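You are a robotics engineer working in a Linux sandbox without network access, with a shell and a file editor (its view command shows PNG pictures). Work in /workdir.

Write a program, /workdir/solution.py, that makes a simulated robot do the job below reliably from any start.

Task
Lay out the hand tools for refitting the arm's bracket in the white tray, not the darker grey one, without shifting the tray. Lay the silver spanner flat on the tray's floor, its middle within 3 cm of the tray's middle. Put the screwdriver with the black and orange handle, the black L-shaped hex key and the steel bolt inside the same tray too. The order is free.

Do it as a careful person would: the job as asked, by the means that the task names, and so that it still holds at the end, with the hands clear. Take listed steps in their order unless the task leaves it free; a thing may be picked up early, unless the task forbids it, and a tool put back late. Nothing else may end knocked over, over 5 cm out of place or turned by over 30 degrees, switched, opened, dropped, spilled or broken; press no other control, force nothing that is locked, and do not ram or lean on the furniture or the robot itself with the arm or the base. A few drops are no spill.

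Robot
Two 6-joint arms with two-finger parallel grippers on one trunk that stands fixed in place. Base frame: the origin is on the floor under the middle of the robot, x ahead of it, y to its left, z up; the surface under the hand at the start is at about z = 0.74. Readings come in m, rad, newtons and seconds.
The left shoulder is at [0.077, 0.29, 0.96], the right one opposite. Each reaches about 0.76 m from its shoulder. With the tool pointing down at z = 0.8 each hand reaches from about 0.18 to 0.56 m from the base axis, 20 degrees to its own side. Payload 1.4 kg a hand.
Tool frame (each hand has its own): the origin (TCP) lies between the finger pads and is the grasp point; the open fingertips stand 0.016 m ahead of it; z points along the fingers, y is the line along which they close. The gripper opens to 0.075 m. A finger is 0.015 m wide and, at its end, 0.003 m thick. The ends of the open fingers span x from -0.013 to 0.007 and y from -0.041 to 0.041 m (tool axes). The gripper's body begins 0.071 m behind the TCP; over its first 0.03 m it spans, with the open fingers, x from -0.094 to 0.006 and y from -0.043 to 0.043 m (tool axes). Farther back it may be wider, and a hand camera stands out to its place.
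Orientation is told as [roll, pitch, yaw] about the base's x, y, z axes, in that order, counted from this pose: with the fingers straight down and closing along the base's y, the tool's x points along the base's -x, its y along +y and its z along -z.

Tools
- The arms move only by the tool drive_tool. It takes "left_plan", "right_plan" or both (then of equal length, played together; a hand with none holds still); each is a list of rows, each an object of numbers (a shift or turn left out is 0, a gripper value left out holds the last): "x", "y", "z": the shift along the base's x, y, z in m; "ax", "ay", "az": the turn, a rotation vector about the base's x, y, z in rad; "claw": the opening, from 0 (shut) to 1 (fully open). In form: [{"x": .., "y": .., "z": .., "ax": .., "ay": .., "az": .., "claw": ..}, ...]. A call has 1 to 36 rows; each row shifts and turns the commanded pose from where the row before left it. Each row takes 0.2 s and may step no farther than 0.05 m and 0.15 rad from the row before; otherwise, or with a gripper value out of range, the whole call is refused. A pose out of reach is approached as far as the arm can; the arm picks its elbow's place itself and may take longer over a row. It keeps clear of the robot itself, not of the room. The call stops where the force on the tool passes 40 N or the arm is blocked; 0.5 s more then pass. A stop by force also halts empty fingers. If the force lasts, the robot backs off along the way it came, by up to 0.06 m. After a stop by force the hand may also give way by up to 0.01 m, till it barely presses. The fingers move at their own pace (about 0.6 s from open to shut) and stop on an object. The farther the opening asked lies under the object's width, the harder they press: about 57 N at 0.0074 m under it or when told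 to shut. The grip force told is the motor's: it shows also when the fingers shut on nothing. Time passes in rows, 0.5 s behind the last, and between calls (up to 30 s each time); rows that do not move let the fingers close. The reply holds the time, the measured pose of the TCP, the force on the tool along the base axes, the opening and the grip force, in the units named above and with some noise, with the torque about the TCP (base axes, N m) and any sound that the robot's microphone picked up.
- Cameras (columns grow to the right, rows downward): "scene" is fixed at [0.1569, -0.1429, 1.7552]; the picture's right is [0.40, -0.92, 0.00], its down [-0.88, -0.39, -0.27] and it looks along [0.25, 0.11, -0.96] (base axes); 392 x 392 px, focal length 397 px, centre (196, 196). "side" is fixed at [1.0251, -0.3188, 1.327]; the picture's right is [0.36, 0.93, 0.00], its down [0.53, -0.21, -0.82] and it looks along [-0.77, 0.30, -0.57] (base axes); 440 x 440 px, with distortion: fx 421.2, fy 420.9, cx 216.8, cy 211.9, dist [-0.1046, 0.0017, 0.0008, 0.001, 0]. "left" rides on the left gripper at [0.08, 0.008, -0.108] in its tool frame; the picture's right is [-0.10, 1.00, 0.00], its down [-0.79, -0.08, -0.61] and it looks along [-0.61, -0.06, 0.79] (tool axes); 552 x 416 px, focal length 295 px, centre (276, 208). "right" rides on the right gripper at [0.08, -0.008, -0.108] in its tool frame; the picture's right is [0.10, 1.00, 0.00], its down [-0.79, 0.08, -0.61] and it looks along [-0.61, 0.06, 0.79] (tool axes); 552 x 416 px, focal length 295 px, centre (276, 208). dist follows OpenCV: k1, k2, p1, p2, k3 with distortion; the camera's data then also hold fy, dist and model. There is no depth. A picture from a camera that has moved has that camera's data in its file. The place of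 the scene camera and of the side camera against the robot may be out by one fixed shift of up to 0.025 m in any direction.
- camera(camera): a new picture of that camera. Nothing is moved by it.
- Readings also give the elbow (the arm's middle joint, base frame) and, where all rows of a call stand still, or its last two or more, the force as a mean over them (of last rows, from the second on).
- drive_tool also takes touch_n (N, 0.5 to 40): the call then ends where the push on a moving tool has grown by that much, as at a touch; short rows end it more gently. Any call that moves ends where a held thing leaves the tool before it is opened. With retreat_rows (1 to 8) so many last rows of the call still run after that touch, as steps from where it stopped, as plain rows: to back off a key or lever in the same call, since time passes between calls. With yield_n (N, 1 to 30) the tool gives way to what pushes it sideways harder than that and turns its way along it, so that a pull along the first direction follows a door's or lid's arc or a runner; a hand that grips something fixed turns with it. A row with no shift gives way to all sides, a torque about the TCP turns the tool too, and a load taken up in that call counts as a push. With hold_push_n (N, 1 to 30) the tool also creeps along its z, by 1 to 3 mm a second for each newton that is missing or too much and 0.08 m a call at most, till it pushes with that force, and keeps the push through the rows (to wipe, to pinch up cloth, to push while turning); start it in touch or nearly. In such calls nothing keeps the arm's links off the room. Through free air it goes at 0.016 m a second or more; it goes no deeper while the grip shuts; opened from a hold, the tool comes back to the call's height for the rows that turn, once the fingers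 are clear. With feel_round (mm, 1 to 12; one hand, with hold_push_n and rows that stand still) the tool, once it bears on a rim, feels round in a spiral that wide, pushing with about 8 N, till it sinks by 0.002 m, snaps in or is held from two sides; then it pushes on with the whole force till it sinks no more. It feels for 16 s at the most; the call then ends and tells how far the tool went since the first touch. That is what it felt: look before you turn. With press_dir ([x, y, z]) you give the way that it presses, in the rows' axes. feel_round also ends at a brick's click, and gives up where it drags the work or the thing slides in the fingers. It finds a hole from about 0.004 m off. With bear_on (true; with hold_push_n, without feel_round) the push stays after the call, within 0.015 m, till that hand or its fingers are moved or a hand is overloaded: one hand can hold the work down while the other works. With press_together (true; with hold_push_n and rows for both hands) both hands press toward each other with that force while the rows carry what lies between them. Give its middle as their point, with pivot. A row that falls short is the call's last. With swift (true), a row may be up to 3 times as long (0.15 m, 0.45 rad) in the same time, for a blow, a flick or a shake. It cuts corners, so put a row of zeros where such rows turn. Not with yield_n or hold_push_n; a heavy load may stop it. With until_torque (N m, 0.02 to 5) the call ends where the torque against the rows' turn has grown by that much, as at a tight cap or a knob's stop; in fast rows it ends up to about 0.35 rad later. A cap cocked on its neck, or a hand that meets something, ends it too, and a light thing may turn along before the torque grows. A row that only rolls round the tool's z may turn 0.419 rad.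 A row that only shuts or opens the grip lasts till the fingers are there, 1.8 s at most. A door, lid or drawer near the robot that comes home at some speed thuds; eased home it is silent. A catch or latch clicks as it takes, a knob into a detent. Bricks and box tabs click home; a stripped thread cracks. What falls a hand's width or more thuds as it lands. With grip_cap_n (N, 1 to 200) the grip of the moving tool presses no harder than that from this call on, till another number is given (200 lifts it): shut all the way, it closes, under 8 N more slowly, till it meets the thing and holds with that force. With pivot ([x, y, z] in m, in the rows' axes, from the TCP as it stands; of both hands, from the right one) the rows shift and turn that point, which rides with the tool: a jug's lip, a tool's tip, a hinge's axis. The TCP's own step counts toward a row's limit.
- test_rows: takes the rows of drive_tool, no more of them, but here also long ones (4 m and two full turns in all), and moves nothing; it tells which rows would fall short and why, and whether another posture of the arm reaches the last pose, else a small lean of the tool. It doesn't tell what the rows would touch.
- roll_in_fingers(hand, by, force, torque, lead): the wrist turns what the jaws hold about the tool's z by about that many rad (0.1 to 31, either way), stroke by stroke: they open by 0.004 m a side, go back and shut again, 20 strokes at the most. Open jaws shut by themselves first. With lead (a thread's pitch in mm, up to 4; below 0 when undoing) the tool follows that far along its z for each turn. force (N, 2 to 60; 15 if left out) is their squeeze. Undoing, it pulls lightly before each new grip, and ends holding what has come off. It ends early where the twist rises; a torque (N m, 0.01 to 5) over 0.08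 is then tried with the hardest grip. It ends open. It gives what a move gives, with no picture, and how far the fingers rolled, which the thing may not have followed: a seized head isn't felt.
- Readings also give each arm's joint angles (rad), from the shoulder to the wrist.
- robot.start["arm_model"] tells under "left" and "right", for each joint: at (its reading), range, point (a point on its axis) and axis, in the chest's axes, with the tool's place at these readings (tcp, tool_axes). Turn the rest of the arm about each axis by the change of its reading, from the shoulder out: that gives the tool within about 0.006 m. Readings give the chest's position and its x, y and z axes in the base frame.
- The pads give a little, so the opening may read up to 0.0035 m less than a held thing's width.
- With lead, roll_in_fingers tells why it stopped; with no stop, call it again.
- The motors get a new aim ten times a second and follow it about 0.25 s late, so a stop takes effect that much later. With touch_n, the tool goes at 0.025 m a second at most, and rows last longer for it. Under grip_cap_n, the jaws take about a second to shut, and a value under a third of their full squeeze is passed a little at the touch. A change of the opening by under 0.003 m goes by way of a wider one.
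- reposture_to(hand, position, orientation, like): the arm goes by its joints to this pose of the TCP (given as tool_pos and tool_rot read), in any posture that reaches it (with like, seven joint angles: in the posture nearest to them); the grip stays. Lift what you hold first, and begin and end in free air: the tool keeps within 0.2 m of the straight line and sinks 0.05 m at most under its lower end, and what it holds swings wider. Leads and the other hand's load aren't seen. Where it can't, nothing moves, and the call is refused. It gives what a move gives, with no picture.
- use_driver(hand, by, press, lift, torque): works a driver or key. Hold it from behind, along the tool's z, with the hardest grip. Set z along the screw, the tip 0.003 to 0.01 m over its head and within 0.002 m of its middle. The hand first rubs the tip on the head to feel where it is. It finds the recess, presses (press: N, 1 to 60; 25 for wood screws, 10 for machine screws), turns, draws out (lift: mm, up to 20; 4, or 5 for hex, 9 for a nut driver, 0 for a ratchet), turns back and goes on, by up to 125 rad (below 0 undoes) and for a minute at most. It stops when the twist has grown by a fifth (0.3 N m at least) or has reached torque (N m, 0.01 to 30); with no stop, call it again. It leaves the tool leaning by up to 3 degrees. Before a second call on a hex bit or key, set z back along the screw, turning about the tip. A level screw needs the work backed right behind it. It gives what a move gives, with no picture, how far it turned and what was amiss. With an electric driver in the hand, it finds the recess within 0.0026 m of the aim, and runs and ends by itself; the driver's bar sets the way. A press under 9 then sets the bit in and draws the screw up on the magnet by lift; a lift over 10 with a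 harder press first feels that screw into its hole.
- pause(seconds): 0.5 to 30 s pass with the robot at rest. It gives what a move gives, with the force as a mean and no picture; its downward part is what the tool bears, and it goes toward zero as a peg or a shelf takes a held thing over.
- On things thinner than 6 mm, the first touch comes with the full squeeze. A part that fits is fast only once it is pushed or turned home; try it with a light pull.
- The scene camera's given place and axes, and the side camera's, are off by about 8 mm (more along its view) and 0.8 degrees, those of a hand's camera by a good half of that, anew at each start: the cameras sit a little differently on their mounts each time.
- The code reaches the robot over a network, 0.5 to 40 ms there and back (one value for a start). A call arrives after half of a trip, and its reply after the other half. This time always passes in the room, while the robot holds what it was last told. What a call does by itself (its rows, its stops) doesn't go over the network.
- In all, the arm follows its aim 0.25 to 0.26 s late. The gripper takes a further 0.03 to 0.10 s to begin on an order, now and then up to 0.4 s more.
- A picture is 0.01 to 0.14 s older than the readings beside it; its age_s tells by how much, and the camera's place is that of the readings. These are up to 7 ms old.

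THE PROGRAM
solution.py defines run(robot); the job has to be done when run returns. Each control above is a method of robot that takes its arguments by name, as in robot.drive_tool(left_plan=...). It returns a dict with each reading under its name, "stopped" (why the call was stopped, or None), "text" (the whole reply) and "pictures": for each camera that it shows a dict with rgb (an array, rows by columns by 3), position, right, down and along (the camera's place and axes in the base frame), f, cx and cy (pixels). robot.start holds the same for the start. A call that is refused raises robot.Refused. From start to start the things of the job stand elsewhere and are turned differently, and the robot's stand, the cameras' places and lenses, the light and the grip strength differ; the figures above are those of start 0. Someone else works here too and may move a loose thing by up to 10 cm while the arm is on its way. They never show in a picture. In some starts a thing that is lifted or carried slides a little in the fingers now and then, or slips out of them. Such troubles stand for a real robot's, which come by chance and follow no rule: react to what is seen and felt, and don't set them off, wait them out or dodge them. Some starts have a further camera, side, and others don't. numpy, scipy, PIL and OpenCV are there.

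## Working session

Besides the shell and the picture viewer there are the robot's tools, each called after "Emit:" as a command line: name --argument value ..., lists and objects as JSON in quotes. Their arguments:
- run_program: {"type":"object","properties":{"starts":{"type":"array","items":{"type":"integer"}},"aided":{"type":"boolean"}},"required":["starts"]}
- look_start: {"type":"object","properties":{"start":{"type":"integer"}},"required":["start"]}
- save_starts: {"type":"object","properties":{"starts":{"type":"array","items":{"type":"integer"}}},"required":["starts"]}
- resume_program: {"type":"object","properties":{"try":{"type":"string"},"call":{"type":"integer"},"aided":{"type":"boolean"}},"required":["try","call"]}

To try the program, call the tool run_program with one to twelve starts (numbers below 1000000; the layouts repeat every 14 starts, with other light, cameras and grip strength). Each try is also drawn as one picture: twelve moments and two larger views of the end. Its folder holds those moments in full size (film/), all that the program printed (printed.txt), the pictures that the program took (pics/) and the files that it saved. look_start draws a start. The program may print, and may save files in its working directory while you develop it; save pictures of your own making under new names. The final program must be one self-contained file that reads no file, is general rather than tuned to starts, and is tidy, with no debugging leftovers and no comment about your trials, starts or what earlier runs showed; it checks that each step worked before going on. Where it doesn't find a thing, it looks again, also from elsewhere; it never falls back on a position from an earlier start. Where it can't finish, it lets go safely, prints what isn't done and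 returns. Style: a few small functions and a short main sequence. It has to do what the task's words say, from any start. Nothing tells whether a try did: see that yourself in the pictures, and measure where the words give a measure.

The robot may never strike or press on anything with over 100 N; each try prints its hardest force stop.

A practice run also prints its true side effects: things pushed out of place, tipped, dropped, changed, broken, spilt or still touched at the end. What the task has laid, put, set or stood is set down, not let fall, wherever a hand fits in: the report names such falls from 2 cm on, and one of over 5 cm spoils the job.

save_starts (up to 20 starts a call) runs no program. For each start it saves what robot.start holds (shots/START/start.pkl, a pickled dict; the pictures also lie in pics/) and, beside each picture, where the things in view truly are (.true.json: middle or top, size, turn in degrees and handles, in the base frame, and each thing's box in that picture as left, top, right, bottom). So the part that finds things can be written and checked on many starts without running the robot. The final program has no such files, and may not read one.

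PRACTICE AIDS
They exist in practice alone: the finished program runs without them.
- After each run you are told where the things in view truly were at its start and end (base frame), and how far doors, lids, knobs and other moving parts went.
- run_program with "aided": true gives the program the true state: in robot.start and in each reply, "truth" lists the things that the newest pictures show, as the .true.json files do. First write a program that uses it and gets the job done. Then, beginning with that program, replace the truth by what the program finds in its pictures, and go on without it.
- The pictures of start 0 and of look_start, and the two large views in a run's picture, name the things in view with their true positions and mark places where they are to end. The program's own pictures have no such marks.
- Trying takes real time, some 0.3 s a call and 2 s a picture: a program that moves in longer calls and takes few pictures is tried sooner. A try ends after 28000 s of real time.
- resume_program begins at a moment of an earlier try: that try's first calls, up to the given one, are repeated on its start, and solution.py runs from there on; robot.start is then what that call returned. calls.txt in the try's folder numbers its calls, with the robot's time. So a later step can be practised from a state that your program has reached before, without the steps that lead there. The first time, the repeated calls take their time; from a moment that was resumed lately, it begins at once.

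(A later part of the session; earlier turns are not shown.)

```bash
cd /workdir && sed -n 1,480p core.py
```

```text
"""Lay the spanner, the screwdriver, the hex key and the bolt out in the white tray.

The hand cameras are calibrated on their own fingertips and the table's grain. Things are found by
fitting their outlines to top views of the table. A pose on the table is (x, y, yaw, mirror).
The hand frame is the base frame turned by the hand's (roll, pitch, yaw), with its origin at the TCP.
"""
import copy
import itertools
from collections import Counter, namedtuple
from contextlib import suppress

import cv2
import numpy as np
from scipy.optimize import least_squares
from scipy.spatial import cKDTree
from scipy.spatial.transform import Rotation

TABLE = 0.74
WORK_AREA = ((0.10, -0.68), (0.86, 0.62))
PIXEL = 0.001
TRAY_HALF, FLOOR_HALF = np.array([0.15, 0.12]), np.array([0.135, 0.105])
RIM, FLOOR, TAPER = 0.035, 0.003, 0.006
ROBOT_FRONT = 0.168
PADS = np.array([0.003, 0, -0.01])
TIP, FULL_OPENING, PLAY = 0.016, 0.075, 0.022
LOW = TABLE + TIP
HOVER, CARRY = 0.05, LOW + 0.115
TILTS, ROLLS = np.radians([0, 10, 18, 25, 32, -12]), np.radians([0, 12, -12])
SURE, CONFIRMED, FAIR, FAINT, TRAY_SEEN = 0.74, 0.65, 0.55, 0.42, 0.42
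MOST_TRIES, MOST_ROUNDS = 8, 30

# Places from which a hand looks: x, y toward its own side, z and forward tilt.
PARK = (0.27, 0.36, 0.99, 0.0)
NEAR_SURVEY = ((0.25, 0.17, 0.99, 0.0), (0.39, 0.15, 0.96, 0.0), (0.43, 0.33, 0.95, 0.0), PARK)
FAR_SURVEY = ((0.50, 0.10, 0.93, 0.45), (0.57, 0.28, 0.92, 0.5), (0.55, 0.42, 0.92, 0.5), (0.40, 0.42, 0.96, 0.0))

# A tool's x runs along it, and grips are places on that line. Its parts are rods: cue, two ends, radius.
Tool = namedtuple("Tool", "name height width grips around parts")
SPANNER = Tool("spanner", 0.005, 0.012, (0, -0.022, 0.022, -0.042, 0.042), "bare", (
    ("steel", -0.062, 0, 0.062, 0, 0.006), ("any", -0.076, 0, -0.075, 0, 0.011), ("any", 0.070, 0, 0.071, 0, 0.0125)))
SCREWDRIVER = Tool("screwdriver", 0.0155, 0.032, (0, -0.022, 0.018), "not handle", (
    ("handle", -0.024, 0, 0.008, 0, 0.015), ("orange", -0.048, -0.004, -0.048, 0.004, 0.007),
    ("orange", 0.036, -0.002, 0.036, 0.002, 0.011), ("any", 0.054, 0, 0.147, 0, 0.0028)))
HEX_KEY = Tool("hex key", 0.0025, 0.005, (0, -0.02, -0.038, 0.016), "not black", (
    ("black", -0.052, 0, 0.032, 0, 0.0027), ("black", 0.038, 0.006, 0.038, 0.031, 0.0027)))
BOLT = Tool("bolt", 0.008, 0.010, (-0.005, 0.01), "bare", (
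    ("steel", -0.021, 0, 0.021, 0, 0.005), ("any", -0.0285, -0.006, -0.0285, 0.006, 0.0037)))
TOOLS = (SPANNER, SCREWDRIVER, HEX_KEY, BOLT)
LAYING_ORDER = (BOLT, HEX_KEY, SPANNER, SCREWDRIVER)

Grasp = namedtuple("Grasp", "arm offset flip tilt roll")
Sighting = namedtuple("Sighting", "score pose tray")


class Setback(Exception):
    """A step did not work."""


# ---------------------------------------------------------------- plane geometry

def wrap(angle):
    return (angle + np.pi) % (2 * np.pi) - np.pi


def grid(*ranges):
    return np.stack(np.meshgrid(*ranges, indexing="ij"), -1).reshape(-1, len(ranges))


def steps(reach, step):
    count = int(reach / step + 1e-9)
    return np.arange(-count, count + 1) * step


def combine(places, turns):
    return np.c_[np.repeat(places, len(turns), 0), np.tile(turns, (len(places), 1))]


def at_height(poses, height):
    return np.concatenate([poses[..., :2], np.full(poses.shape[:-1] + (1,), height)], -1)


def place_points(poses, points):
    """Points of a thing's own frame, on the table for each of the poses."""
    x, y, yaw, mirror = (np.asarray(poses)[..., k, None] for k in range(4))
    u, v = points[:, 0], points[:, 1] * mirror
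    return np.stack([x + u * np.cos(yaw) - v * np.sin(yaw), y + u * np.sin(yaw) + v * np.cos(yaw)], -1)


def tray_margin(tray, points, half):
    """How far points lie inside a rectangle about the tray's middle; below 0 outside."""
    c, s = np.cos(tray[2]), np.sin(tray[2])
    return (half - abs((points - tray[:2]) @ [[c, -s], [s, c]])).min(-1)


def discs(tool, spacing=0.008):
    """The tool's footprint as rows of x, y and radius."""
    return np.vstack([np.linspace((u0, v0, r), (u1, v1, r), 2 + int(np.hypot(u1 - u0, v1 - v0) / spacing))
                      for _, u0, v0, u1, v1, r in tool.parts])


def gap_to_wall(points, tray):
    return np.maximum(tray_margin(tray, points, FLOOR_HALF), -tray_margin(tray, points, TRAY_HALF))


def gap_to_tools(points, others):
    """Distance from points to the nearest of the others, which are pairs of a tool and its pose."""
    gap = np.full(points.shape[:-1], np.inf)
    for tool, pose in others:
        distance, nearest = cKDTree(place_points(pose, discs(tool))).query(points)
        gap = np.minimum(gap, distance - discs(tool)[nearest, 2])
    return gap


def propped(tool, poses, tray):
    """How much the tray's rim raises a tool that lies across it: at the tool's origin, and per metre along it."""
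    body = discs(tool, 0.005)
    on_rim = abs(tray_margin(tray, place_points(poses, body), TRAY_HALF) - 0.002) < 0.003
    supports = []
    for x in (-body[:, 0], body[:, 0]):
        props = on_rim & (x > 0)
        k = np.where(props.any(-1), np.where(props, x, np.inf).argmin(-1), x.argmax())
        supports.append((body[k, 0], props.any(-1) * (RIM + body[k, 2] - tool.height)))
    (back, back_height), (front, front_height) = supports
    slope = (front_height - back_height) / (front - back)
    stable = abs(slope) < 0.55
    return stable * (back_height - slope * back), stable * slope


def displacement(pose, origin):
    """How far a pose lies along and across another one, and how far it is turned from it."""
    c, s = np.cos(origin[2]), np.sin(origin[2])
    return np.r_[(pose[:2] - origin[:2]) @ [[c, -s], [s, c]], wrap(pose[2] - origin[2])]


def shifted(pose, along, across):
    return np.r_[place_points(pose, np.array([(along, across)]))[0], pose[2:]]


# ---------------------------------------------------------------- pictures

def axes(picture):
    return np.column_stack([picture["right"], picture["down"], picture["along"]])


def project(picture, points):
    ray = (points - picture["position"]) @ axes(picture)
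    return ray[..., :2] / np.maximum(ray[..., 2:], 1e-3) * picture["f"] + (picture["cx"], picture["cy"])


def on_table(picture, pixels, height=TABLE):
    ray = np.c_[(pixels - (picture["cx"], picture["cy"])) / picture["f"], np.ones(len(pixels))] @ axes(picture).T
    return picture["position"][:2] + ray[:, :2] * (height - picture["position"][2]) / ray[:, 2:]


def ramp(value, low, high):
    return np.clip((value - low) / (high - low), 0, 1)


def shades(rgb):
    """Brightness, red against blue and red against green, as logarithms."""
    level = np.log(rgb + np.float32(8))
    return level.mean(2), level[..., 0] - level[..., 2], level[..., 0] - level[..., 1]


def backdrop(rgb, regions):
    """The picture without its small things, smoothed within each region by itself."""
    result = rgb.copy()
    for region in filter(np.any, regions):
        filled = np.where(region[..., None], rgb, np.uint8(np.median(rgb[region], 0)))
        result[region] = cv2.medianBlur(filled, 101)[region]
    return result


def colour_cues(rgb, seen, in_tray):
    """Maps from 0 to 1 of what each pixel looks like, judged against the wood and against its backdrop."""
    light, warm, red = shades(rgb)
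    ground_light, ground_warm, _ = shades(backdrop(rgb, (seen & in_tray, seen & ~in_tray)))
    wood = seen & (warm > 0.35) & (warm < 1.25) & (red < 0.5) & (light > 3.9)
    wood_light, wood_warm, wood_red = [np.median(x[wood]) for x in (light, warm, red)] if wood.any() else (5, 0.7, 0.25)
    edges = cv2.morphologyEx(light, cv2.MORPH_GRADIENT, cv2.getStructuringElement(cv2.MORPH_CROSS, (3, 3)))
    edges = cv2.erode(cv2.dilate(edges, np.ones((5, 5))), np.ones((9, 9)))
    against_white = np.maximum(ramp(ground_light - light, 0.22, 0.42), ramp(edges, 0.07, 0.17))
    against_wood = ramp(ground_warm - warm, 0.1, 0.3)
    cool = np.maximum(against_wood, in_tray * against_white * ramp(wood_warm - warm, 0.1, 0.3))
    dark = np.maximum(ground_light, wood_light - 0.2) - light
    black = np.maximum(ramp(dark, 0.35, 0.7), ramp(dark, 0.05, 0.25) * against_wood)
    orange = ramp(red - wood_red, 0.1, 0.2) * ramp(-red, -1.1, -0.9) * ramp(warm, 0.5, 0.7)
    anything = np.maximum.reduce([cool, black, orange])
    neutral = ramp(warm, -0.45, -0.25) * ramp(red, -0.25, -0.12)
    grey = neutral * ramp(wood_warm - warm, 0.25, 0.4)
    return {"steel": cool * neutral, "black": black, "orange": orange, "any": anything, "bare": 1 - anything,
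            "not black": 1 - black, "jet": ramp(wood_light - light, 0.55, 0.85), "grey": grey,
            "pale": grey * ramp(light - wood_light, -0.8, -0.5), "white": grey * ramp(light - wood_light, -0.2, 0.05)}


class TopView:
    """A picture redrawn as seen from above, with cues from -1 (no) over 0 (hidden) to 1 (yes)."""

    def __init__(self, picture, area=WORK_AREA):
        self.picture, self.corner = picture, np.array(area[0])
        x, y = np.meshgrid(*(np.arange(low, high, PIXEL) for low, high in zip(*area)), indexing="ij")
        pixels = np.float32(project(picture, np.dstack([x, y, np.full_like(x, TABLE)])) - 0.5)
        clear = picture.get("clear", np.ones(picture["rgb"].shape[:2], np.uint8))
        eye = picture["position"]
        steep = np.hypot(x - eye[0], y - eye[1]) < 2.2 * (eye[2] - TABLE)
        self.seen = np.pad((steep & (cv2.remap(clear, pixels, None, cv2.INTER_NEAREST) > 0))[1:-1, 1:-1], 1)
        self.rgb = cv2.remap(picture["rgb"], pixels, None, cv2.INTER_LINEAR, borderMode=cv2.BORDER_REFLECT)
        self.tray, self.cues = None, self.read_cues(np.zeros_like(self.seen), self.seen)

    def read_cues(self, in_tray, shown):
        return {name: np.where(shown, np.float32(2 * cv2.blur(cue, (3, 3)) - 1), 0)
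                for name, cue in colour_cues(self.rgb, self.seen, in_tray).items()}

    def parallax(self, points, height, power=1):
        eye = self.picture["position"]
        scale = (eye[2] - TABLE) / (eye[2] - TABLE - np.expand_dims(height, -1))
        return eye[:2] + (points - eye[:2]) * scale ** power

    def cells(self, poses, points, height):
        return np.rint((self.parallax(place_points(poses, points), height) - self.corner) / PIXEL).astype(np.int32)

    def cue_at(self, cue, poses, points, height):
        cell = np.clip(self.cells(poses, points, height), 0, np.array(self.seen.shape) - 1)
        return self.cues[cue][cell[..., 0], cell[..., 1]]

    def around_tray(self, guess):
        """The view with the tray placed in it; large things are blanked, and the wall for all but the handle."""
        view = copy.copy(self)
        view.tray = refit_tray(self, guess)[1]
        corners = np.array([(-1, -1), (-1, 1), (1, 1), (1, -1)]) * (TRAY_HALF - 0.005)
        rings = [self.cells(view.tray, corners, height)[:, ::-1].copy() for height in np.linspace(0, RIM, 6)]
        in_tray = cv2.fillConvexPoly(np.zeros(self.seen.shape, np.uint8), cv2.convexHull(np.vstack(rings)), 1) > 0
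        wall = cv2.polylines(np.zeros(self.seen.shape, np.uint8), rings, True, 1, 16) > 0
        large = cv2.morphologyEx(np.uint8((self.cues["grey"] > 0) & ~in_tray), cv2.MORPH_OPEN, np.ones((71, 71)))
        view.cues = self.read_cues(in_tray, self.seen & ~wall & (cv2.dilate(large, np.ones((7, 7))) == 0))
        handle = np.where(wall, self.cues["jet"], view.cues["black"])
        view.cues.update({"orange": self.cues["orange"], "handle": handle, "not handle": -handle})
        return view

    def without(self, others):
        """The view with these tools blanked out."""
        keep = np.ones(self.seen.shape, np.uint8)
        for tool, pose in others:
            body = discs(tool, 0.003)
            for (row, column), radius in zip(self.cells(pose, body, tool.height), body[:, 2]):
                cv2.circle(keep, (int(column), int(row)), int((1.2 * radius + 0.007) / PIXEL), 0, -1)
        view = copy.copy(self)
        view.cues = {name: cue * keep for name, cue in self.cues.items()}
        return view

    def samples(self, tool, template, poses):
        """The weight of each group of a template's points, and the cues that the view shows there."""
        raised, slope = (np.expand_dims(x, -1) for x in propped(tool, poses, self.tray))
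        for cue, points, height, weight in template[tool]:
            yield weight, self.cue_at(cue, poses, points, height + raised + slope * points[:, 0])

    def score(self, tool, template, poses):
        """How well a template agrees with the view, 1 at best, less a share for its most contradicted part."""
        agreement = contradiction = 0
        for weight, values in self.samples(tool, template, poses):
            agreement = agreement + weight * values.mean(-1)
            contradiction = np.maximum(contradiction, np.maximum(-values, 0).mean(-1))
        return agreement - 0.35 * contradiction ** 2

    def allowance(self, tool, pose):
        """What is made up to a fit for the share that the view hides, as far as the tool's own parts are seen."""
        groups = list(self.samples(tool, FINE, pose))
        hidden = sum(weight * (values == 0).mean() for weight, values in groups)
        evidence = sum(weight * values.mean() for weight, values in groups[-len(tool.parts):])
        return (0.1 + 0.5 * hidden) * ramp(evidence, 0.1, 0.27)

    def peaks(self, cue, radius, height, count):
        """Places, some millimetres apart, where the cue is strongest."""
        strength = cv2.GaussianBlur(self.cues[cue], (0, 0), 0.7 * radius / PIXEL)
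        strength += 0.7 * cv2.GaussianBlur(self.cues["bare"], (0, 0), 2.5 * radius / PIXEL) * (strength > -0.4)
        rows, columns = np.array(strength.shape) // 5
        cells = strength[:rows * 5, :columns * 5].reshape(rows, 5, columns, 5).swapaxes(1, 2).reshape(-1, 25)
        best = np.argsort(-cells.max(1))[:count]
        cell = np.c_[divmod(best, columns)] * 5 + np.c_[divmod(cells[best].argmax(1), 5)]
        return self.parallax(self.corner + cell * PIXEL, height, -1)


# ---------------------------------------------------------------- finding things

def tool_template(tool, spacing):
    """Weighted groups of sample points: each part shows its cue, and bare ground lies on all four sides."""
    points, outline = grid(steps(0.165, 0.001), steps(0.045, 0.001)), discs(tool, 0.001)
    gaps = np.linalg.norm(points[:, None] - outline[:, :2], axis=2) - outline[:, 2]
    on_ring = (abs(gaps.min(1) - 0.0035) < 0.0003) | (abs(gaps.min(1) - 0.007) < 0.0005)
    ring, outward = points[on_ring], (points - outline[gaps.argmin(1), :2])[on_ring]
    side = np.rint(np.arctan2(outward[:, 1], outward[:, 0]) / (np.pi / 2)) % 4
    sides = [(tool.around, ring[side == k][::int(spacing / 0.001) | 1], tool.height) for k in range(4)]
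    parts = []
    for cue, u0, v0, u1, v1, r in tool.parts:
        length = np.hypot(u1 - u0, v1 - v0)
        rod = grid(np.linspace(-0.6 * r, length + 0.6 * r, 3 + int((length + r) / spacing)), [-0.55 * r, 0, 0.55 * r])
        top = tool.height + 0.75 * min(r, tool.height)
        parts.append((cue, place_points((u0, v0, np.arctan2(v1 - v0, u1 - u0), 1), rod), top))
    return [(cue, points, height, 0.5 * len(points) ** 0.5 / sum(len(other[1]) ** 0.5 for other in groups))
            for groups in (sides, parts) for cue, points, height in groups]


COARSE = {tool: tool_template(tool, 0.012) for tool in TOOLS}
FINE = {tool: tool_template(tool, 0.002) for tool in TOOLS}


def tray_score(view, poses):
    """How well a view agrees with the tray: a white floor, and pale up to its rim or foot but not beyond."""
    def rings(insets):
        along, across = (steps(half - 0.03, 0.0225) for half in TRAY_HALF)
        return np.vstack([np.r_[grid(along, [-y, y]), grid([-x, x], across)] for x, y in TRAY_HALF - np.c_[insets]])

    def pale(*insets):
        return np.minimum(view.cue_at("pale", poses, rings(np.array(insets)), RIM),
                          view.cue_at("pale", poses, rings(np.array(insets) + TAPER), 0)).mean(-1)
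    floor = view.cue_at("white", poses, grid(steps(0.1, 0.033), steps(0.07, 0.035)), FLOOR).mean(-1)
    return 0.2 * floor + 0.4 * pale(0.001, 0.003, 0.008) - 0.4 * pale(-0.001, -0.003, -0.008, -0.02)


def climb(score, pose, shifts, radius):
    """Improve a pose by ever finer steps; returns its score and the pose."""
    moves = grid(*[[0, -1, 1, -2, 2]] * 3, [0])
    for shift in shifts:
        poses = pose + moves * (shift, shift, shift / radius, 0)
        scores = score(poses)
        pose = poses[scores.argmax()]
    return scores.max(), pose


def refit_tray(view, guess):
    """The tray's score and pose in one view; what the view doesn't show stays as guessed."""
    def score(poses):
        return tray_score(view, poses) - (poses - guess) ** 2 @ (200, 200, 8, 0)
    pose = climb(score, guess, (0.005, 0.003, 0.002, 0.001), 0.15)[1]
    return tray_score(view, pose), pose


def fit_tray(views):
    """The tray's score in the view that shows it best, and its mean pose over the views that show it well."""
    def score(poses):
        return sum(tray_score(view, poses) for view in views)
    places = combine(grid(np.arange(0.3, 0.75, 0.015), steps(0.45, 0.015)), [(0, 1)])
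    filled = sum(view.cue_at("pale", places, grid(*[steps(0.1, 0.025)] * 2), FLOOR) for view in views).mean(-1)
    poses = combine(places[np.argsort(-filled)[:150], :2], grid(np.radians(np.arange(-90, 90, 6)), [1]))
    guess = climb(score, poses[score(poses).argmax()], (0.006, 0.004, 0.002), 0.15)[1]
    scores, poses = zip(*(refit_tray(view, guess) for view in views))
    return max(scores), np.average(poses, 0, np.maximum(scores, 0.01) ** 3)


def fit_tool(view, tool, expected=None):
    """The best sighting of the tool in a view. A fit where it was expected gets the benefit of the doubt."""
    def best_of(poses, count):
        starts = poses[np.argsort(-view.score(tool, COARSE, poses))[:count]]
        return max((climb(lambda near: view.score(tool, FINE, near), start, (0.002, 0.001, 0.0005), 0.05)
                    for start in starts), key=lambda found: found[0])
    cue, *_, radius = tool.parts[0]
    turns = grid(np.radians(np.arange(-180, 180, 6)), [1, -1] if tool is HEX_KEY else [1])
    flat, raised = (view.peaks(cue, radius, tool.height + lift, 700) for lift in (0, 0.7 * RIM))
    score, pose = best_of(combine(np.r_[flat, raised[gap_to_wall(raised, view.tray) < 0.07]], turns), 12)
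    if expected is not None:
        near_score, near = best_of(expected + grid(*[steps(0.018, 0.003)] * 2, steps(0.2, 0.05), [0]), 4)
        if score < max(FAIR, near_score + 0.08):
            score, pose = near_score + view.allowance(tool, near), near
    return Sighting(score, pose, view.tray)


def agree(pose, other):
    return (abs(displacement(pose, other)) < (0.025, 0.018, 0.22)).all()


def consensus(best, sightings):
    """The pose of the best sighting, at the mean place of all good ones that agree with it."""
    agreeing = [best] + [other for other in sightings if other.score > FAIR and agree(other.pose, best.pose)]
    place = np.average([found.pose[:2] for found in agreeing], 0, [found.score - 0.5 for found in agreeing])
    return np.r_[place, best.pose[2:]]


def leads(sightings):
    """The different poses among these sightings that deserve a closer look; the tray's wall excuses a faint one."""
    poses = []
    for score, pose, tray in sightings:
        bar = FAINT if gap_to_wall(pose[:2], tray) < 0.08 else FAIR
        if score > bar and not any(agree(pose, other) for other in poses):
            poses.append(pose)
    return poses


# ---------------------------------------------------------------- the arms

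def hand_outline(opening):
    """Corner points of the two fingers and of the gripper's body, in the hand frame."""
    finger = np.array([(-0.007, 0, -TIP), (-0.007, 0.003, -TIP), (0.010, 0, -TIP), (-0.007, 0.024, 0.05),
                       (-0.007, 0.027, 0.07), (-0.007, 0, 0.07), (0.09, 0, 0.06), (0.09, 0.026, 0.06)])
    finger[:, 1] += opening / 2
    half = max(0.052, opening / 2 + 0.027)
    return finger, finger * (1, -1, 1), grid([-0.007, 0.094], [-half, half], [0.064, 0.1])


class Arm:
    """One arm with its gripper and camera. A hand is the matrix of the hand frame's true axes."""

    def __init__(self, robot, name):
        self.robot, self.name, self.reading = robot, name, robot.start
        self.side = 1 if name == "left" else -1
        self.base = np.array([0.06, 0.3 * self.side, 0.96])
        along, right = np.array([0.6095, -0.0597 * self.side, -0.7905]), np.array([0.0975 * self.side, 0.9952, 0])
        self.mount = np.array([-0.08, 0.008 * self.side, 0.1076])
        self.mount_axes = np.column_stack([right, np.cross(along, right), along])
        self.mount_error, self.wrist_error, self.calibrated = np.zeros(3), np.zeros(3), False

    @property
    def position(self):
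        return np.array(self.reading[self.name + "_tool_pos"])

    @property
    def opening(self):
        return self.reading[self.name + "_opening"]

    @property
    def push(self):
        return self.reading[self.name + "_ft_force"][2]

    @property
    def is_holding(self):
        return self.reading[self.name + "_gripper_force"] > 5 and self.opening > 0.001

    def wrist(self, position, hand):
        """The wrist's centre from the shoulder, the arm's outward direction and the last link's axes."""
        centre = position + hand @ (0.044, 0, 0.1664) - self.base
        out = centre * (1, 1, 0) / np.linalg.norm(centre[..., :2], axis=-1, keepdims=True)
        ahead = np.cross(np.cross((0, 0, 1), out), hand[..., 2])
        ahead /= np.linalg.norm(ahead, axis=-1, keepdims=True)
        return centre, out, np.stack([ahead, np.cross(hand[..., 2], ahead), hand[..., 2]], -1)

    def misturn(self, position, hand, error):
        """The hand turned by an error that is fixed in the arm's last link."""
        link = self.wrist(position, hand)[2]
        return link @ Rotation.from_rotvec(error).as_matrix() @ link.swapaxes(-1, -2) @ hand

    def strain(self, position, true_hand):
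        """A cost that rises as the arm stretches out or the hand nears the robot; infinite out of reach."""
        cost = 0
        for hand in (true_hand, self.misturn(position, true_hand, -self.wrist_error)):
            rear = np.minimum((hand[..., 0, :] @ hand_outline(0)[2].T).min(-1), hand[..., 0, :] @ self.mount - 0.032)
            room = position[..., 0] + rear - ROBOT_FRONT
            centre, out, link = self.wrist(position, hand)
            lean = np.arctan2(link[..., 2, 0], (link[..., 0] * out).sum(-1))
            far = (centre * out).sum(-1) - 0.02 - 0.074 * np.sin(lean)
            high = centre[..., 2] + 0.074 * np.cos(lean)
            bend = np.arccos(np.clip((far ** 2 + high ** 2 - 0.264 ** 2 - 0.2524 ** 2) / (2 * 0.264 * 0.2524), -1, 1))
            shoulder = np.arctan2(far, high) - np.arctan2(0.2524 * np.sin(bend), 0.264 + 0.2524 * np.cos(bend))
            pitch = np.pi - lean - shoulder - bend - 0.24
            roll = np.arccos(np.clip((hand[..., 0] * link[..., 0]).sum(-1), -1, 1))
            free = (bend > 0.5) & (bend < 2.6) & (abs(pitch) < 1.5) & (roll < 1.95) & (hand[..., 0, 0] > -0.9)
            squeeze = 2 * np.maximum(0, 0.9 - bend) ** 2 + np.maximum(0, 1 - room / 0.02) ** 2
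            cost = cost + np.where(free & (room > -0.003), squeeze, np.inf)
        return cost

    def drive(self, rows):
        for first in range(0, len(rows), 36):
            try:
                self.reading = self.robot.drive_tool(**{self.name + "_plan": rows[first:first + 36]})
            except self.robot.Refused as refusal:
                raise Setback(f"the {self.name} arm refused a move: {refusal}")
            if self.reading["stopped"]:
                raise Setback(f"the {self.name} arm was stopped: {self.reading['stopped']}")

    def move(self, position, hand=None, opening=None, pace=0.04):
        """Go smoothly along a straight line from where the hand is read to be."""
        start = np.r_[self.position, self.reading[self.name + "_tool_rot"]]
        goal = np.r_[position, start[3:]]
        if hand is not None:
            goal[3:] = Rotation.from_matrix(self.misturn(goal[:3], hand, -self.wrist_error)).as_euler("xyz")
        span = goal - start
        share = np.linspace(0, 1, 2 + int(1.5 * max(np.linalg.norm(span[:3]) / pace, abs(span[3:]).sum() / 0.14)))
        path = start + np.outer(share ** 2 * (3 - 2 * share), span)
        turns = Rotation.from_euler("xyz", path[:, 3:])
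        rows = [dict(zip(("x", "y", "z", "ax", "ay", "az"), map(float, row)))
                for row in np.c_[np.diff(path[:, :3], axis=0), (turns[1:] * turns[:-1].inv()).as_rotvec()]]
        if opening is not None:
```

```bash
cd /workdir && sed -n 480,1000p core.py; cat build.sh; cat dev/wrap.py
```

```text
        if opening is not None:
            rows[0]["claw"] = opening / FULL_OPENING
        self.drive(rows)

    def rise(self, height):
        for _ in range(5):
            if self.position[2] < height - 0.008:
                self.move(at_height(self.position, height), pace=0.025)
                if "robot's body" in self.reading["text"]:
                    self.drive([{"x": 0.008}])

    def visit(self, station):
        x, y, z, tilt = station
        goal = np.array([x, y * self.side, z])
        if np.linalg.norm(self.position - goal) > 0.02:
            self.rise(CARRY)
            self.move(goal, Rotation.from_euler("y", -tilt).as_matrix(), FULL_OPENING)

    def set_opening(self, opening):
        self.drive([{"claw": opening / FULL_OPENING}])

    def back_off(self, far_enough):
        """Step upward, as the soft arm is slow to follow, until the test of its push and its rise holds."""
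        resting = self.position[2]
        for _ in range(10):
            if not far_enough(self.push, self.position[2] - resting):
                self.drive([{"z": 0.003}])

    def ease(self, most):
        """Take the weight off the fingertips without leaving the ground."""
        self.back_off(lambda push, rise: push < most or rise > 0.001)

    def release(self):
        """Lift the fingertips just off what they rest on, and open a little."""
        self.back_off(lambda push, rise: rise > (0.001 if push < 1.5 else 0.006))
        self.set_opening(min(FULL_OPENING, self.opening + 0.014))

    def lower(self, target, hand=None, loaded=False):
        """Step down until the soft arm presses or no longer follows; returns how far over the target that is.

        The hand is steered only where nothing can touch yet, which with a load ends higher up.
        """
        stalls, left = 0, self.position[2] - target[2]
        while left > -0.012 and stalls < (3 - loaded if left < 0.008 else 2 if self.push > 8 else 9):
            step = 0.003 if stalls else float(np.clip(left / 3, 0.003, 0.015))
            if left > (0.04 if loaded else 0.007) and not stalls:
                self.move(target + (0, 0, left - step), hand)
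            else:
                self.drive([{"z": -step}])
            sunk, left = left - (self.position[2] - target[2]), self.position[2] - target[2]
            stalls = stalls + 1 if sunk < 0.4 * step else 0
        return left

    def snapshot(self):
        self.drive([{}, {}])
        return self.robot.camera(camera=self.name)["pictures"][self.name]

    def corrected(self, picture, wrist_error, jitter=np.zeros(6)):
        """The picture with its camera's true pose."""
        hand = axes(picture) @ self.mount_axes.T
        position = picture["position"] - hand @ self.mount
        hand = self.misturn(position, hand, wrist_error + jitter[:3])
        right, down, along = (hand @ self.mount_axes).T
        position = position + jitter[3:] + hand @ (self.mount + self.mount_error)
        return dict(picture, position=position, right=right, down=down, along=along)

    def in_hand_frame(self, picture, mount_error):
        right, down, along = self.mount_axes.T
        return dict(picture, position=self.mount + mount_error, right=right, down=down, along=along)

    def view(self, picture=None, area=WORK_AREA):
        """A top view from this hand's camera, with the gripper blanked out."""
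        picture = picture or self.snapshot()
        clear = np.ones(picture["rgb"].shape[:2], np.uint8)
        for part in hand_outline(self.opening):
            corners = project(self.in_hand_frame(picture, self.mount_error), part)
            cv2.fillConvexPoly(clear, cv2.convexHull(np.int32(corners)), 0)
        return TopView(dict(self.corrected(picture, self.wrist_error), clear=cv2.erode(clear, np.ones((5, 5)))), area)


# ---------------------------------------------------------------- calibration

def find_mount_error(arm, pictures):
    """How far the camera sits off its place, from the open fingertips: dark in all the pictures."""
    red = np.max([cv2.GaussianBlur(picture["rgb"][..., 0], (3, 3), 0) for picture in pictures], 0)
    dark = cv2.morphologyEx(np.uint8(red < 0.5 * np.median(red[:130])), cv2.MORPH_OPEN, np.ones((3, 3)))
    labels = cv2.connectedComponents(dark)[1]
    gripper = labels == np.bincount(labels[dark > 0], minlength=1).argmax()
    seen = []
    for first, last in ((120, 272), (280, 432)):
        rows, columns = np.nonzero(gripper[:, first:last])
        if not len(rows):
            return np.zeros(3)
        seen.append((first + 0.5 + columns[rows <= rows.min() + 2].mean(), rows.min()))
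    tips = np.array([(-0.006, -0.039, -0.0135), (-0.006, 0.039, -0.0135)])
    fit = least_squares(lambda e: (project(arm.in_hand_frame(pictures[0], e), tips) - seen).ravel(), np.zeros(3))
    return fit.x if fit.cost < 8 and np.linalg.norm(fit.x) < 0.03 else np.zeros(3)


def grain(view):
    """The view's fine texture, and the places around which it is all wood."""
    wood = np.uint8((view.cues["bare"] > 0) & (view.cues["pale"] < 0))
    wood = cv2.erode(cv2.morphologyEx(wood, cv2.MORPH_CLOSE, np.ones((3, 3))), np.ones((35, 35)))
    blue = np.float32(view.rgb[..., 2])
    return cv2.GaussianBlur(blue, (0, 0), 1) - cv2.GaussianBlur(blue, (0, 0), 4), wood


def shared_pixels(first, second):
    """The pixels at which the pictures of two views show the same grain, or None if there are few."""
    (texture, wood), (other, other_wood), pairs = grain(first), grain(second), []
    for i, j in np.argwhere((wood & other_wood)[60:-60:14, 60:-60:14]) * 14 + 60:
        window, patch = other[i - 56:i + 57, j - 56:j + 57], texture[i - 16:i + 17, j - 16:j + 17]
        _, best, _, (dj, di) = cv2.minMaxLoc(cv2.matchTemplate(window, patch, cv2.TM_CCOEFF_NORMED))
        if best > 0.6:
            pairs.append(((i, j), (i + di - 40, j + dj - 40)))
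    if len(pairs) < 15:
        return None
    places = first.corner + np.array(pairs) * PIXEL
    places = places[cv2.findHomography(places[:, 0], places[:, 1], cv2.RANSAC, 0.0015)[1].ravel() > 0]
    pixels = [project(view.picture, at_height(places[:, k], TABLE)) for k, view in enumerate((first, second))]
    return pixels if len(places) >= 15 else None


def find_wrist_error(arm, pictures):
    """The turn of the hand against its readings that makes the pictures agree on the table's grain."""
    views = [arm.view(picture) for picture in pictures]
    links = [(i, j, shared_pixels(views[i], views[j])) for i, j in itertools.combinations(range(len(views)), 2)]

    def misfit(unknown):
        jitter = unknown[3:].reshape(-1, 6)
        cameras = [arm.corrected(picture, unknown[:3], row) for picture, row in zip(pictures, jitter)]
        gaps = [(on_table(cameras[i], pixels[0]) - on_table(cameras[j], pixels[1])).ravel() / 0.001
                for i, j, pixels in links if pixels]
        return np.concatenate(gaps + [unknown[:3] / 0.05, (jitter / np.repeat([0.007, 0.003], 3)).ravel()])
    return least_squares(misfit, np.zeros(3 + 6 * len(pictures)), loss="soft_l1").x[:3]


def look_round(arm, stations):
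    """Top views from these stations; a hand's first round also calibrates its camera."""
    pictures = []
    for station in stations:
        arm.visit(station)
        pictures.append(arm.snapshot())
    if not arm.calibrated:
        arm.mount_error = find_mount_error(arm, pictures)
        arm.wrist_error, arm.calibrated = find_wrist_error(arm, pictures), True
    return [arm.view(picture) for picture in pictures]


# ---------------------------------------------------------------- planning

def hand_at(grasp, poses, height):
    """The position and the axes of a hand whose pads grasp a tool lying at these poses."""
    heading = Rotation.from_rotvec(np.multiply.outer(poses[..., 2] + grasp.flip, (0, 0, 1)))
    hand = heading.as_matrix() @ Rotation.from_euler("yx", (-grasp.tilt, grasp.roll)).as_matrix()
    grip = place_points(poses, np.array([(grasp.offset, 0)]))[..., 0, :]
    return at_height(grip - (hand @ PADS)[..., :2], height), hand


def lookout(grasp, tool, pose):
    """Where the grasp's hand sees the tool from as nearly above as the arm allows: position and axes."""
    places = []
    for tilt in TILTS[TILTS >= 0]:
        position, hand = hand_at(grasp._replace(offset=discs(tool)[:, 0].mean(), tilt=tilt), pose, LOW)
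        position += hand @ (-0.02, 0, 0.1)
        position[0] = max(position[0], ROBOT_FRONT + 0.02 - (hand @ grasp.arm.mount)[0])
        places.append((grasp.arm.strain(position + (0.02, 0, 0), hand) + tilt ** 2, position, hand))
    return min(places, key=lambda place: place[0])[1:]


def crowding(body, poses, tray, others):
    """A cost that rises as a body of discs comes near the tray's wall or the other tools."""
    points = place_points(poses, body)
    to_wall = (gap_to_wall(points, tray) - body[:, 2]).min(-1)
    to_tools = (gap_to_tools(points, others) - body[:, 2]).min(-1)
    return 3 * np.maximum(0, 1 - to_wall / 0.025) ** 2 + 2 * np.maximum(0, 1 - to_tools / 0.025) ** 2


def fingertips(grasp, across):
    """The footprint, in the tool's frame, of fingers that stand at these distances from its middle line."""
    return grid(grasp.offset + np.cos(grasp.flip) * np.array([-0.016, 0.002, 0.02]), across, [0.005])


def straddle(tool, grasp, pose, tray, others):
    """The pose to aim at and the opening with which each finger comes down as far from the tool as there is room."""
    def reach(side):
        for play in np.linspace(PLAY, 0.006, 5):
            points = place_points(pose, fingertips(grasp, [side * (tool.width + play) / 2]))
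            if min(gap_to_wall(points, tray).min(), gap_to_tools(points, others).min()) > 0.004:
                break
        return (tool.width + play) / 2
    left, right = reach(1), reach(-1)
    return shifted(pose, 0, (left - right) / 2), left + right


def effort(tool, grasp, poses, tray, others):
    """The cost of having a hand at a tool that lies at these poses: its lean, its reach and its fingers' room."""
    cost = 1.5 * grasp.tilt ** 2 + 0.5 * (grasp.tilt < 0) + 12 * abs(grasp.offset) + abs(grasp.roll)
    cost = cost + sum(grasp.arm.strain(*hand_at(grasp, poses, height)) for height in (LOW, CARRY))
    fingers = fingertips(grasp, np.array([-0.5, 0, 0.5]) * (tool.width + PLAY))
    cost[np.isfinite(cost)] += 0.5 * crowding(fingers, poses[np.isfinite(cost)], tray, others)
    return cost


def grasps(arms, tool, pose, tray, others):
    """The ways of taking the tool across its length, with their costs, the best first."""
    ways = itertools.starmap(Grasp, itertools.product(arms, tool.grips, (0, np.pi), TILTS, ROLLS))
    found = [(effort(tool, grasp, pose[None], tray, others)[0] + 10 * abs(grasp.roll)
              + np.linalg.norm(pose[:2] - grasp.arm.base[:2]), grasp) for grasp in ways]
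    return sorted((way for way in found if np.isfinite(way[0])), key=lambda way: way[0])


def spots_for(tool, pose, tray, others):
    """The poses in which the tool could lie in the tray, and their costs."""
    half = (0.01, 0.01) if tool is SPANNER else FLOOR_HALF - 0.03
    places = place_points(tray, grid(steps(half[0], 0.01), steps(half[1], 0.01)))
    spots = combine(places, grid(np.radians(np.arange(-180, 180, 10)), [pose[3]]))
    spots = spots[tray_margin(tray, place_points(spots, discs(tool)), FLOOR_HALF).min(1) > 0.008]
    costs = crowding(discs(tool, 0.012), spots, tray, others) + np.linalg.norm(spots[:, :2] - pose[:2], axis=1)
    costs += 0.1 * abs(wrap(spots[:, 2] - pose[2]))
    return spots, costs + 100 * (tool is SPANNER) * np.linalg.norm(spots[:, :2] - tray[:2], axis=1)


def routes(tool, ways, spots, costs, tray, others, slack=0):
    """For the spots within slack of the best: the whole cost, the grasp at the start and at the end."""
    totals, best = np.full(len(spots), np.inf), np.empty((len(spots), 2), object)
    for (cost, grasp), roll in itertools.product(ways, ROLLS):
        turned, bounds = grasp._replace(roll=roll), cost + costs + abs(roll - grasp.roll)
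        rivals = np.flatnonzero(bounds < np.minimum(totals, totals.min() + slack))
        if len(rivals):
            whole = bounds[rivals] + effort(tool, turned, spots[rivals], tray, others)
            for k, total in zip(rivals, whole):
                if total < totals[k]:
                    totals[k], best[k, 0], best[k, 1] = total, grasp, turned
    return totals, best


# ---------------------------------------------------------------- the job

def check_hold(arm, tool):
    if not 0.6 * tool.width < arm.opening < tool.width + 0.012:
        raise Setback(f"the {tool.name} is not in the fingers")


class Job:
    """What is known of the tray and the tools, and the steps that change it."""

    def __init__(self, robot):
        self.arms = [Arm(robot, "right"), Arm(robot, "left")]
        self.tray, self.seen, self.spots, self.set_down = None, {}, {}, set()
        self.tries, self.tried_grasps = Counter(), []

    def others(self, tool):
        return [(other, sighting.pose) for other, sighting in self.seen.items() if other is not tool]

    def in_tray(self, tool):
        body, (_, pose, tray) = discs(tool), self.seen[tool]
        return (tray_margin(tray, place_points(pose, body), TRAY_HALF) - body[:, 2]).min() > 0.002

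    def is_laid(self, tool):
        """Whether the tool has been set down by a hand and is seen in its place, out of the spanner's way."""
        if tool not in self.set_down or tool not in self.seen or not self.in_tray(tool):
            return False
        pose, middle = self.seen[tool].pose, self.tray[:2]
        if tool is SPANNER:
            gaps = gap_to_tools(place_points(pose, discs(tool)), self.others(tool)) - discs(tool)[:, 2]
            return np.linalg.norm(pose[:2] - middle) < 0.02 and gaps.min() > -0.002
        return self.is_laid(SPANNER) or gap_to_tools(middle[None], [(tool, pose)])[0] > 0.014

    def has_fallen_in(self, tool):
        return tool in self.seen and tool not in self.set_down and tray_margin(
            self.tray, place_points(self.seen[tool].pose, discs(tool)), TRAY_HALF).max() > 0

    def make_way_for(self, arm):
        for other in self.arms:
            if other is not arm:
                other.visit(PARK)

    def views_from(self, stations):
        views = []
        for arm in self.arms:
            self.make_way_for(arm)
            views += look_round(arm, stations)
        return views

    def go_over(self, tool, pose, grasp):
        self.make_way_for(grasp.arm)
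        grasp.arm.rise(CARRY - 0.04)
        grasp.arm.move(*lookout(grasp, tool, pose), FULL_OPENING)

    def look_at(self, arm, tool, expected):
        """A sighting of the tool in a new picture of this hand."""
        view = arm.view(area=(expected[:2] - 0.28, expected[:2] + 0.28)).around_tray(self.tray)
        return fit_tool(view.without(self.others(tool)), tool, expected)

    def look_closer(self, tool, poses):
        """The best sighting from above these places, as far as a hand gets there."""
        best = Sighting(0, None, None)
        for pose in poses:
            for _, grasp in grasps(self.arms, tool, pose, self.tray, [])[:1]:
                self.go_over(tool, pose, grasp)
                best = max(best, self.look_at(grasp.arm, tool, pose), key=lambda found: found.score)
            if best.score > SURE + 0.05:
                break
        return best

    def find(self, tool, views):
        """Look for the tool in these views and where it was last; if it isn't found, its place becomes unknown."""
        last = self.seen.pop(tool, None)
        sightings = [fit_tool(view.without(self.others(tool)), tool, last and last.pose) for view in views]
        sightings.sort(key=lambda found: -found.score)
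        best = sightings[0]
        if best.score < SURE:
            best = self.look_closer(tool, leads(sightings)[:4] + ([last.pose] if last else []))
        if best.score > CONFIRMED:
            self.seen[tool] = Sighting(best.score, consensus(best, sightings), self.tray)

    def survey(self):
        """Find the tray and the tools; what the near views don't show is looked for from farther out."""
        views = self.views_from(NEAR_SURVEY)
        score, tray = fit_tray(views)
        if score < TRAY_SEEN:
            score, tray = fit_tray(views + self.views_from(FAR_SURVEY))
        if score < TRAY_SEEN:
            raise Setback("the white tray is not to be seen")
        self.tray, views = tray, [view.around_tray(tray) for view in views]
        for tool in TOOLS:
            self.find(tool, views)
        missing = [tool for tool in TOOLS if tool not in self.seen]
        views = [view.around_tray(tray) for view in self.views_from(FAR_SURVEY)] if missing else []
        for tool in missing:
            self.find(tool, views)

    def still_there(self, arm, tool, aslant=False):
        """Update the tool's pose from this hand's view; returns whether it is where it was thought to be.

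        A view from low behind the tool tells little of how far ahead it lies, so that part is kept.
        """
        expected = self.seen[tool].pose
        sighting = self.look_at(arm, tool, expected)
        along, across, turn = displacement(sighting.pose, expected)
        stayed = abs(along) < (0.03 if aslant else 0.02) and abs(across) < 0.015 and abs(turn) < 0.2
        if sighting.score < (FAIR if stayed else CONFIRMED):
            raise Setback(f"the {tool.name} is not where it was expected")
        self.seen[tool] = sighting._replace(pose=shifted(sighting.pose, -along * (stayed and aslant), 0))
        return stayed

    def room_for_screwdriver(self, spanner_spots):
        """What it would cost to bring the screwdriver, for each way of laying the spanner."""
        if SCREWDRIVER not in self.seen or self.is_laid(SCREWDRIVER):
            return 0
        pose = self.seen[SCREWDRIVER].pose
        spots, costs = spots_for(SCREWDRIVER, pose, self.tray, [])
        ways = grasps(self.arms, SCREWDRIVER, pose, self.tray, [])
        totals = np.minimum(routes(SCREWDRIVER, ways, spots, costs, self.tray, [], np.inf)[0], 10)
        best, body = np.argsort(totals)[:400], discs(SCREWDRIVER, 0.02)
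        return [(totals[best] + crowding(body, spots[best], self.tray, [(SPANNER, spot)])).min()
                for spot in spanner_spots]

    def plan(self, tool, held=None):
        """The best grasp, the spot in the tray, and the grasp as it is when the tool is set down there."""
        pose, tray, others = self.seen[tool].pose, self.tray, self.others(tool)
        ways = [(0, held)] if held else [(cost + 0.5 * self.tried_grasps.count((tool, grasp)), grasp)
                                         for cost, grasp in grasps(self.arms, tool, pose, tray, others)]
        others += [(other, spot) for other, spot in self.spots.items() if other is not tool]
        spots, costs = spots_for(tool, pose, tray, others)
        if tool is SPANNER:
            costs += self.room_for_screwdriver(spots)
        totals, best = routes(tool, ways, spots, costs, tray, others)
        if not np.isfinite(totals.min()):
            raise Setback(f"no hand can bring the {tool.name} to the tray")
        k = totals.argmin()
        return best[k, 0], spots[k], best[k, 1]

    def reserve_spots(self, tools):
        """Share out the tray's floor; the spanner's place is kept free even while it hasn't been found."""
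        self.spots = {} if SPANNER in self.seen else {SPANNER: self.tray}
        for tool in filter(self.seen.get, tools):
            with suppress(Setback):
                self.spots[tool] = self.plan(tool)[1]

    def aim(self, tool, grasp):
        """The hand's position and axes with the fingertips level with the tool's underside, and its opening."""
        _, pose, tray = self.seen[tool]
        raised, slope = propped(tool, pose, tray)
        middle, opening = straddle(tool, grasp, pose, tray, self.others(tool))
        return *hand_at(grasp, middle, LOW + FLOOR * self.in_tray(tool) + raised + slope * grasp.offset), opening

    def approach(self, tool):
        """Bring a hand over the tool, following it if it has moved; returns the grasp."""
        for _ in range(4):
            grasp = self.plan(tool)[0]
            self.tried_grasps.append((tool, grasp))
            self.go_over(tool, self.seen[tool].pose, grasp)
            if self.still_there(grasp.arm, tool):
                target, hand, opening = self.aim(tool, grasp)
                grasp.arm.move(target + (0, 0, HOVER), hand, opening)
                if self.still_there(grasp.arm, tool, aslant=True):
                    return grasp
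            self.tried_grasps.pop()
        raise Setback(f"the {tool.name} does not stay in one place")

    def pick(self, tool, grasp):
        """Feel down to the ground, grip the tool and lift it; returns the grasp as it came out."""
        arm, (target, hand, opening) = grasp.arm, self.aim(tool, grasp)
        if abs(opening - arm.opening) > 0.003:
            arm.set_opening(opening)
        if arm.lower(target, hand) > max(0.009, 0.85 * tool.height):
            raise Setback(f"the fingers met something over the {tool.name}")
        arm.ease(5 if grasp.roll or target[2] <= LOW else 1)
        self.set_down.discard(tool)
        arm.set_opening(0)
        check_hold(arm, tool)
        offset = displacement(arm.position + hand @ PADS, self.seen[tool].pose)[0]
        arm.rise(CARRY)
        check_hold(arm, tool)
        return grasp._replace(offset=offset)

    def put(self, tool, held):
        """Carry the tool over, set it down on the tray's floor and see where it lies."""
        arm = held.arm
        _, spot, grasp = self.plan(tool, held)
        self.seen[tool] = Sighting(0, spot, self.tray)
        self.spots.pop(tool, None)
        for height in (CARRY, LOW + HOVER):
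            arm.move(*hand_at(grasp, spot, height), pace=0.03)
            check_hold(arm, tool)
        height = arm.lower(*hand_at(grasp, spot, LOW + FLOOR), loaded=True)
        check_hold(arm, tool)
        arm.release()
        if height < 0.03:
            self.set_down.add(tool)
        self.go_over(tool, spot, grasp)
        self.still_there(arm, tool)
        if not self.is_laid(tool):
            raise Setback(f"the {tool.name} did not come to lie in its place")

    def work_round(self):
        """Survey the table and bring the tools that are not yet in place; returns whether there were any to try.

        The large tools get their spots first. What has fallen on the tray is taken first, as it lies on top;
        then come the small tools, while the tray is still clear.
        """
        self.survey()
        waiting = [tool for tool in TOOLS if not self.is_laid(tool) and self.tries[tool] < MOST_TRIES]
        self.reserve_spots(waiting)
        for tool in sorted(waiting, key=lambda tool: (not self.has_fallen_in(tool), LAYING_ORDER.index(tool))):
            self.tries[tool] += 1
            if tool in self.seen and not self.is_laid(tool):
                self.put(tool, self.pick(tool, self.approach(tool)))
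        return bool(waiting)

    def withdraw(self):
        """Set down whatever a hand still holds, and take the hands out of the way."""
        for arm in self.arms:
            with suppress(Setback):
                if arm.is_holding:
                    with suppress(Setback):
                        arm.lower(at_height(arm.position, LOW), loaded=True)
                    arm.release()
                arm.visit(PARK)


def run(robot):
    job = Job(robot)
    for _ in range(MOST_ROUNDS):
        try:
            if not job.work_round():
                break
        except Setback as trouble:
            print(f"Looking again: {trouble}.")
            job.withdraw()
    job.withdraw()
    undone = [tool.name for tool in TOOLS if not job.is_laid(tool)]
    print(f"Not done: {', '.join(undone)}." if undone else "All done: the four tools lie in the white tray.")
#!/bin/sh
# dev build: ./build.sh ['"bolt","hex key"' (names to drop on purpose)] ['"hex key"' (only these tools)]
cd /workdir; { cat core.py dev/wrap.py; echo "_INJECT, _ONLY = [$1], [$2]"; } > solution.py; python3 -c "import solution"


# ---- development logging
import pickle as _pickle, traceback as _tb, time as _time
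np.set_printoptions(precision=4, suppress=True, linewidth=200)
_run, _print, _LOG, _OUT, _JOB = run, print, [], [], []
_NAMES = {"cross screwdriver": "screwdriver", "hex key": "hex key", "bolt": "bolt", "spanner": "spanner", "white tray": "tray"}
def print(*a):
    _OUT.append(" ".join(str(x) for x in a))
_init = Job.__init__
def _newinit(self, robot):
    _init(self, robot); _JOB.append(self)
    for t in TOOLS:
        if _ONLY and t.name not in _ONLY: self.tries[t] = 99
Job.__init__ = _newinit
_fit_tool, _fit_tray, _plan, _lower, _find, _survey = fit_tool, fit_tray, Job.plan, Arm.lower, Job.find, Job.survey
_FITS = []
def fit_tool(view, tool, expected=None):
    r = _fit_tool(view, tool, expected)
    if view.seen.shape[0] < 600: print("look", tool.name, round(float(r[0]), 2), r[1], "tray", r[2][:3])
    else: _FITS.append(r[:2])
    return r
def fit_tray(views):
    r = _fit_tray(views); print("tray", round(float(r[0]), 2), r[1]); return r
def _newfind(self, tool, views):
    _FITS.clear(); _find(self, tool, views); p = self.seen[tool].pose if tool in self.seen else None
    print("find", tool.name, " ".join("%.2f%s" % (s, "*" if p is not None and np.linalg.norm((q - p)[:2]) < .03 else "") for s, q in _FITS), p)
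def _newplan(self, tool, held=None):
    g, spot, e = r = _plan(self, tool, held)
    if held is not None: _STATE["carry"] = tool.name
    if _STATE.get("reserving"): return r
    print("plan" if held is None else "held", tool.name, g.arm.name, np.round(g.offset, 3), np.degrees(g[2:]).round(), np.degrees(e.roll).round(), spot); return r
def _newlower(self, *a, **k):
    r = _lower(self, *a, **k); print("landed" if k else "down", round(r, 4)); return r
Job.find, Job.plan, Arm.lower = _newfind, _newplan, _newlower
_STATE, _reserve = {}, Job.reserve_spots
def _newreserve(self, tools):
    _STATE["reserving"] = True; _reserve(self, tools); _STATE["reserving"] = False
Job.reserve_spots = _newreserve
def _inject(k):
    """drop the carried tool somewhere over the tray, once for each name in _INJECT"""
    name = _STATE.pop("carry", None)
    if name in _INJECT:
        _INJECT.remove(name); h = "left" if "left_plan" in k else "right"; rows = k[h + "_plan"]
        arm = [a for a in _JOB[0].arms if a.name == h][0]
        path = arm.position[:2] + np.cumsum([[r["x"], r["y"]] for r in rows], 0)
        over = np.flatnonzero(tray_margin(_JOB[0].tray, path, TRAY_HALF) > -0.03)
        rng = np.random.default_rng(int(abs(arm.position[0]) * 1e4))
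        i = int(rng.choice(over[:max(1, 3 * len(over) // 4)])) if len(over) else len(rows) - 1
        rows[i]["claw"] = min(1, (arm.opening + 0.02) / FULL_OPENING); print("INJECT drop", name, "row", i, "of", len(rows))
class _Robot:
    def __init__(s, r): s.r, s.start, s.Refused, s.last, s.n = r, r.start, r.Refused, {}, 0
    def __getattr__(s, name):
        def call(**k):
            if name == "drive_tool": _inject(k)
            out = getattr(s.r, name)(**k); s.n += 1
            tr = {_NAMES[t["name"]]: t for t in out.get("truth", []) if t["name"] in _NAMES and "centre" in t}
            job = _JOB[0]
            if name == "drive_tool":
                h = "left" if "left_plan" in k else "right"; rows = k[h + "_plan"]
                d = [round(sum(r.get(a, 0) for r in rows), 4) for a in "xyz"]
                if any(rows) :
                    print("   #%d t%.1f" % (s.n, out["time_s"]), h[0], len(rows), d, {a: b for a, b in k.items() if "plan" not in a}, rows[0].get("claw", ""), "->", out[h + "_tool_pos"], out[h + "_tool_rot"], "F", out[h + "_ft_force"], "op", out[h + "_opening"], out[h + "_gripper_force"], (out["stopped"] or "")[:110], [l for l in out["text"].split("\n") if "sound" in l or "short" in l or "heard" in l] or "")
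            if name == "camera":
                c = k["camera"]; arm = [a for a in job.arms if a.name == c]
                _LOG.append(dict(n=s.n, cam=c, pic=out["pictures"][c], truth=tr, tray=job.tray, poses={t.name: p.pose for t, p in job.seen.items()},
                                 arm=arm and dict(mount_error=arm[0].mount_error, wrist_error=arm[0].wrist_error, opening=arm[0].opening, position=arm[0].position)))
                print("   #%d picture %d %s" % (s.n, len(_LOG) - 1, c))
            for n, t in tr.items():
                o = s.last.get(n)
                if o is None or np.abs(np.subtract(o["centre"], t["centre"])).max() > 0.0015 or abs(o["yaw"] - t["yaw"]) > 1.5 or abs(o["tilt"] - t["tilt"]) > 1.5:
                    print("      TRUE", n, t["centre"], "yaw", t["yaw"], "tilt", t["tilt"], t["foot_top_z"]); s.last[n] = t
            return out
        return call
def run(robot):
    t0 = _time.process_time()
    try:
        _run(_Robot(robot))
    except Exception:
        print(_tb.format_exc()); _print(_tb.format_exc())
    cal = {a.name: (a.mount_error, a.wrist_error) for a in _JOB[0].arms}
    print("cal", {k: (v[0] * 1000, np.degrees(v[1])) for k, v in cal.items()}, "cpu", _time.process_time() - t0)
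    _pickle.dump(dict(log=_LOG, cal=cal), open("log.pkl", "wb"))
    open("trace.txt", "w").write("\n".join(_OUT) + "\n")
    _print([l.replace("Looking again: the ", "")[:46] for l in _OUT if "done" in l or l.startswith("Looking")])
```

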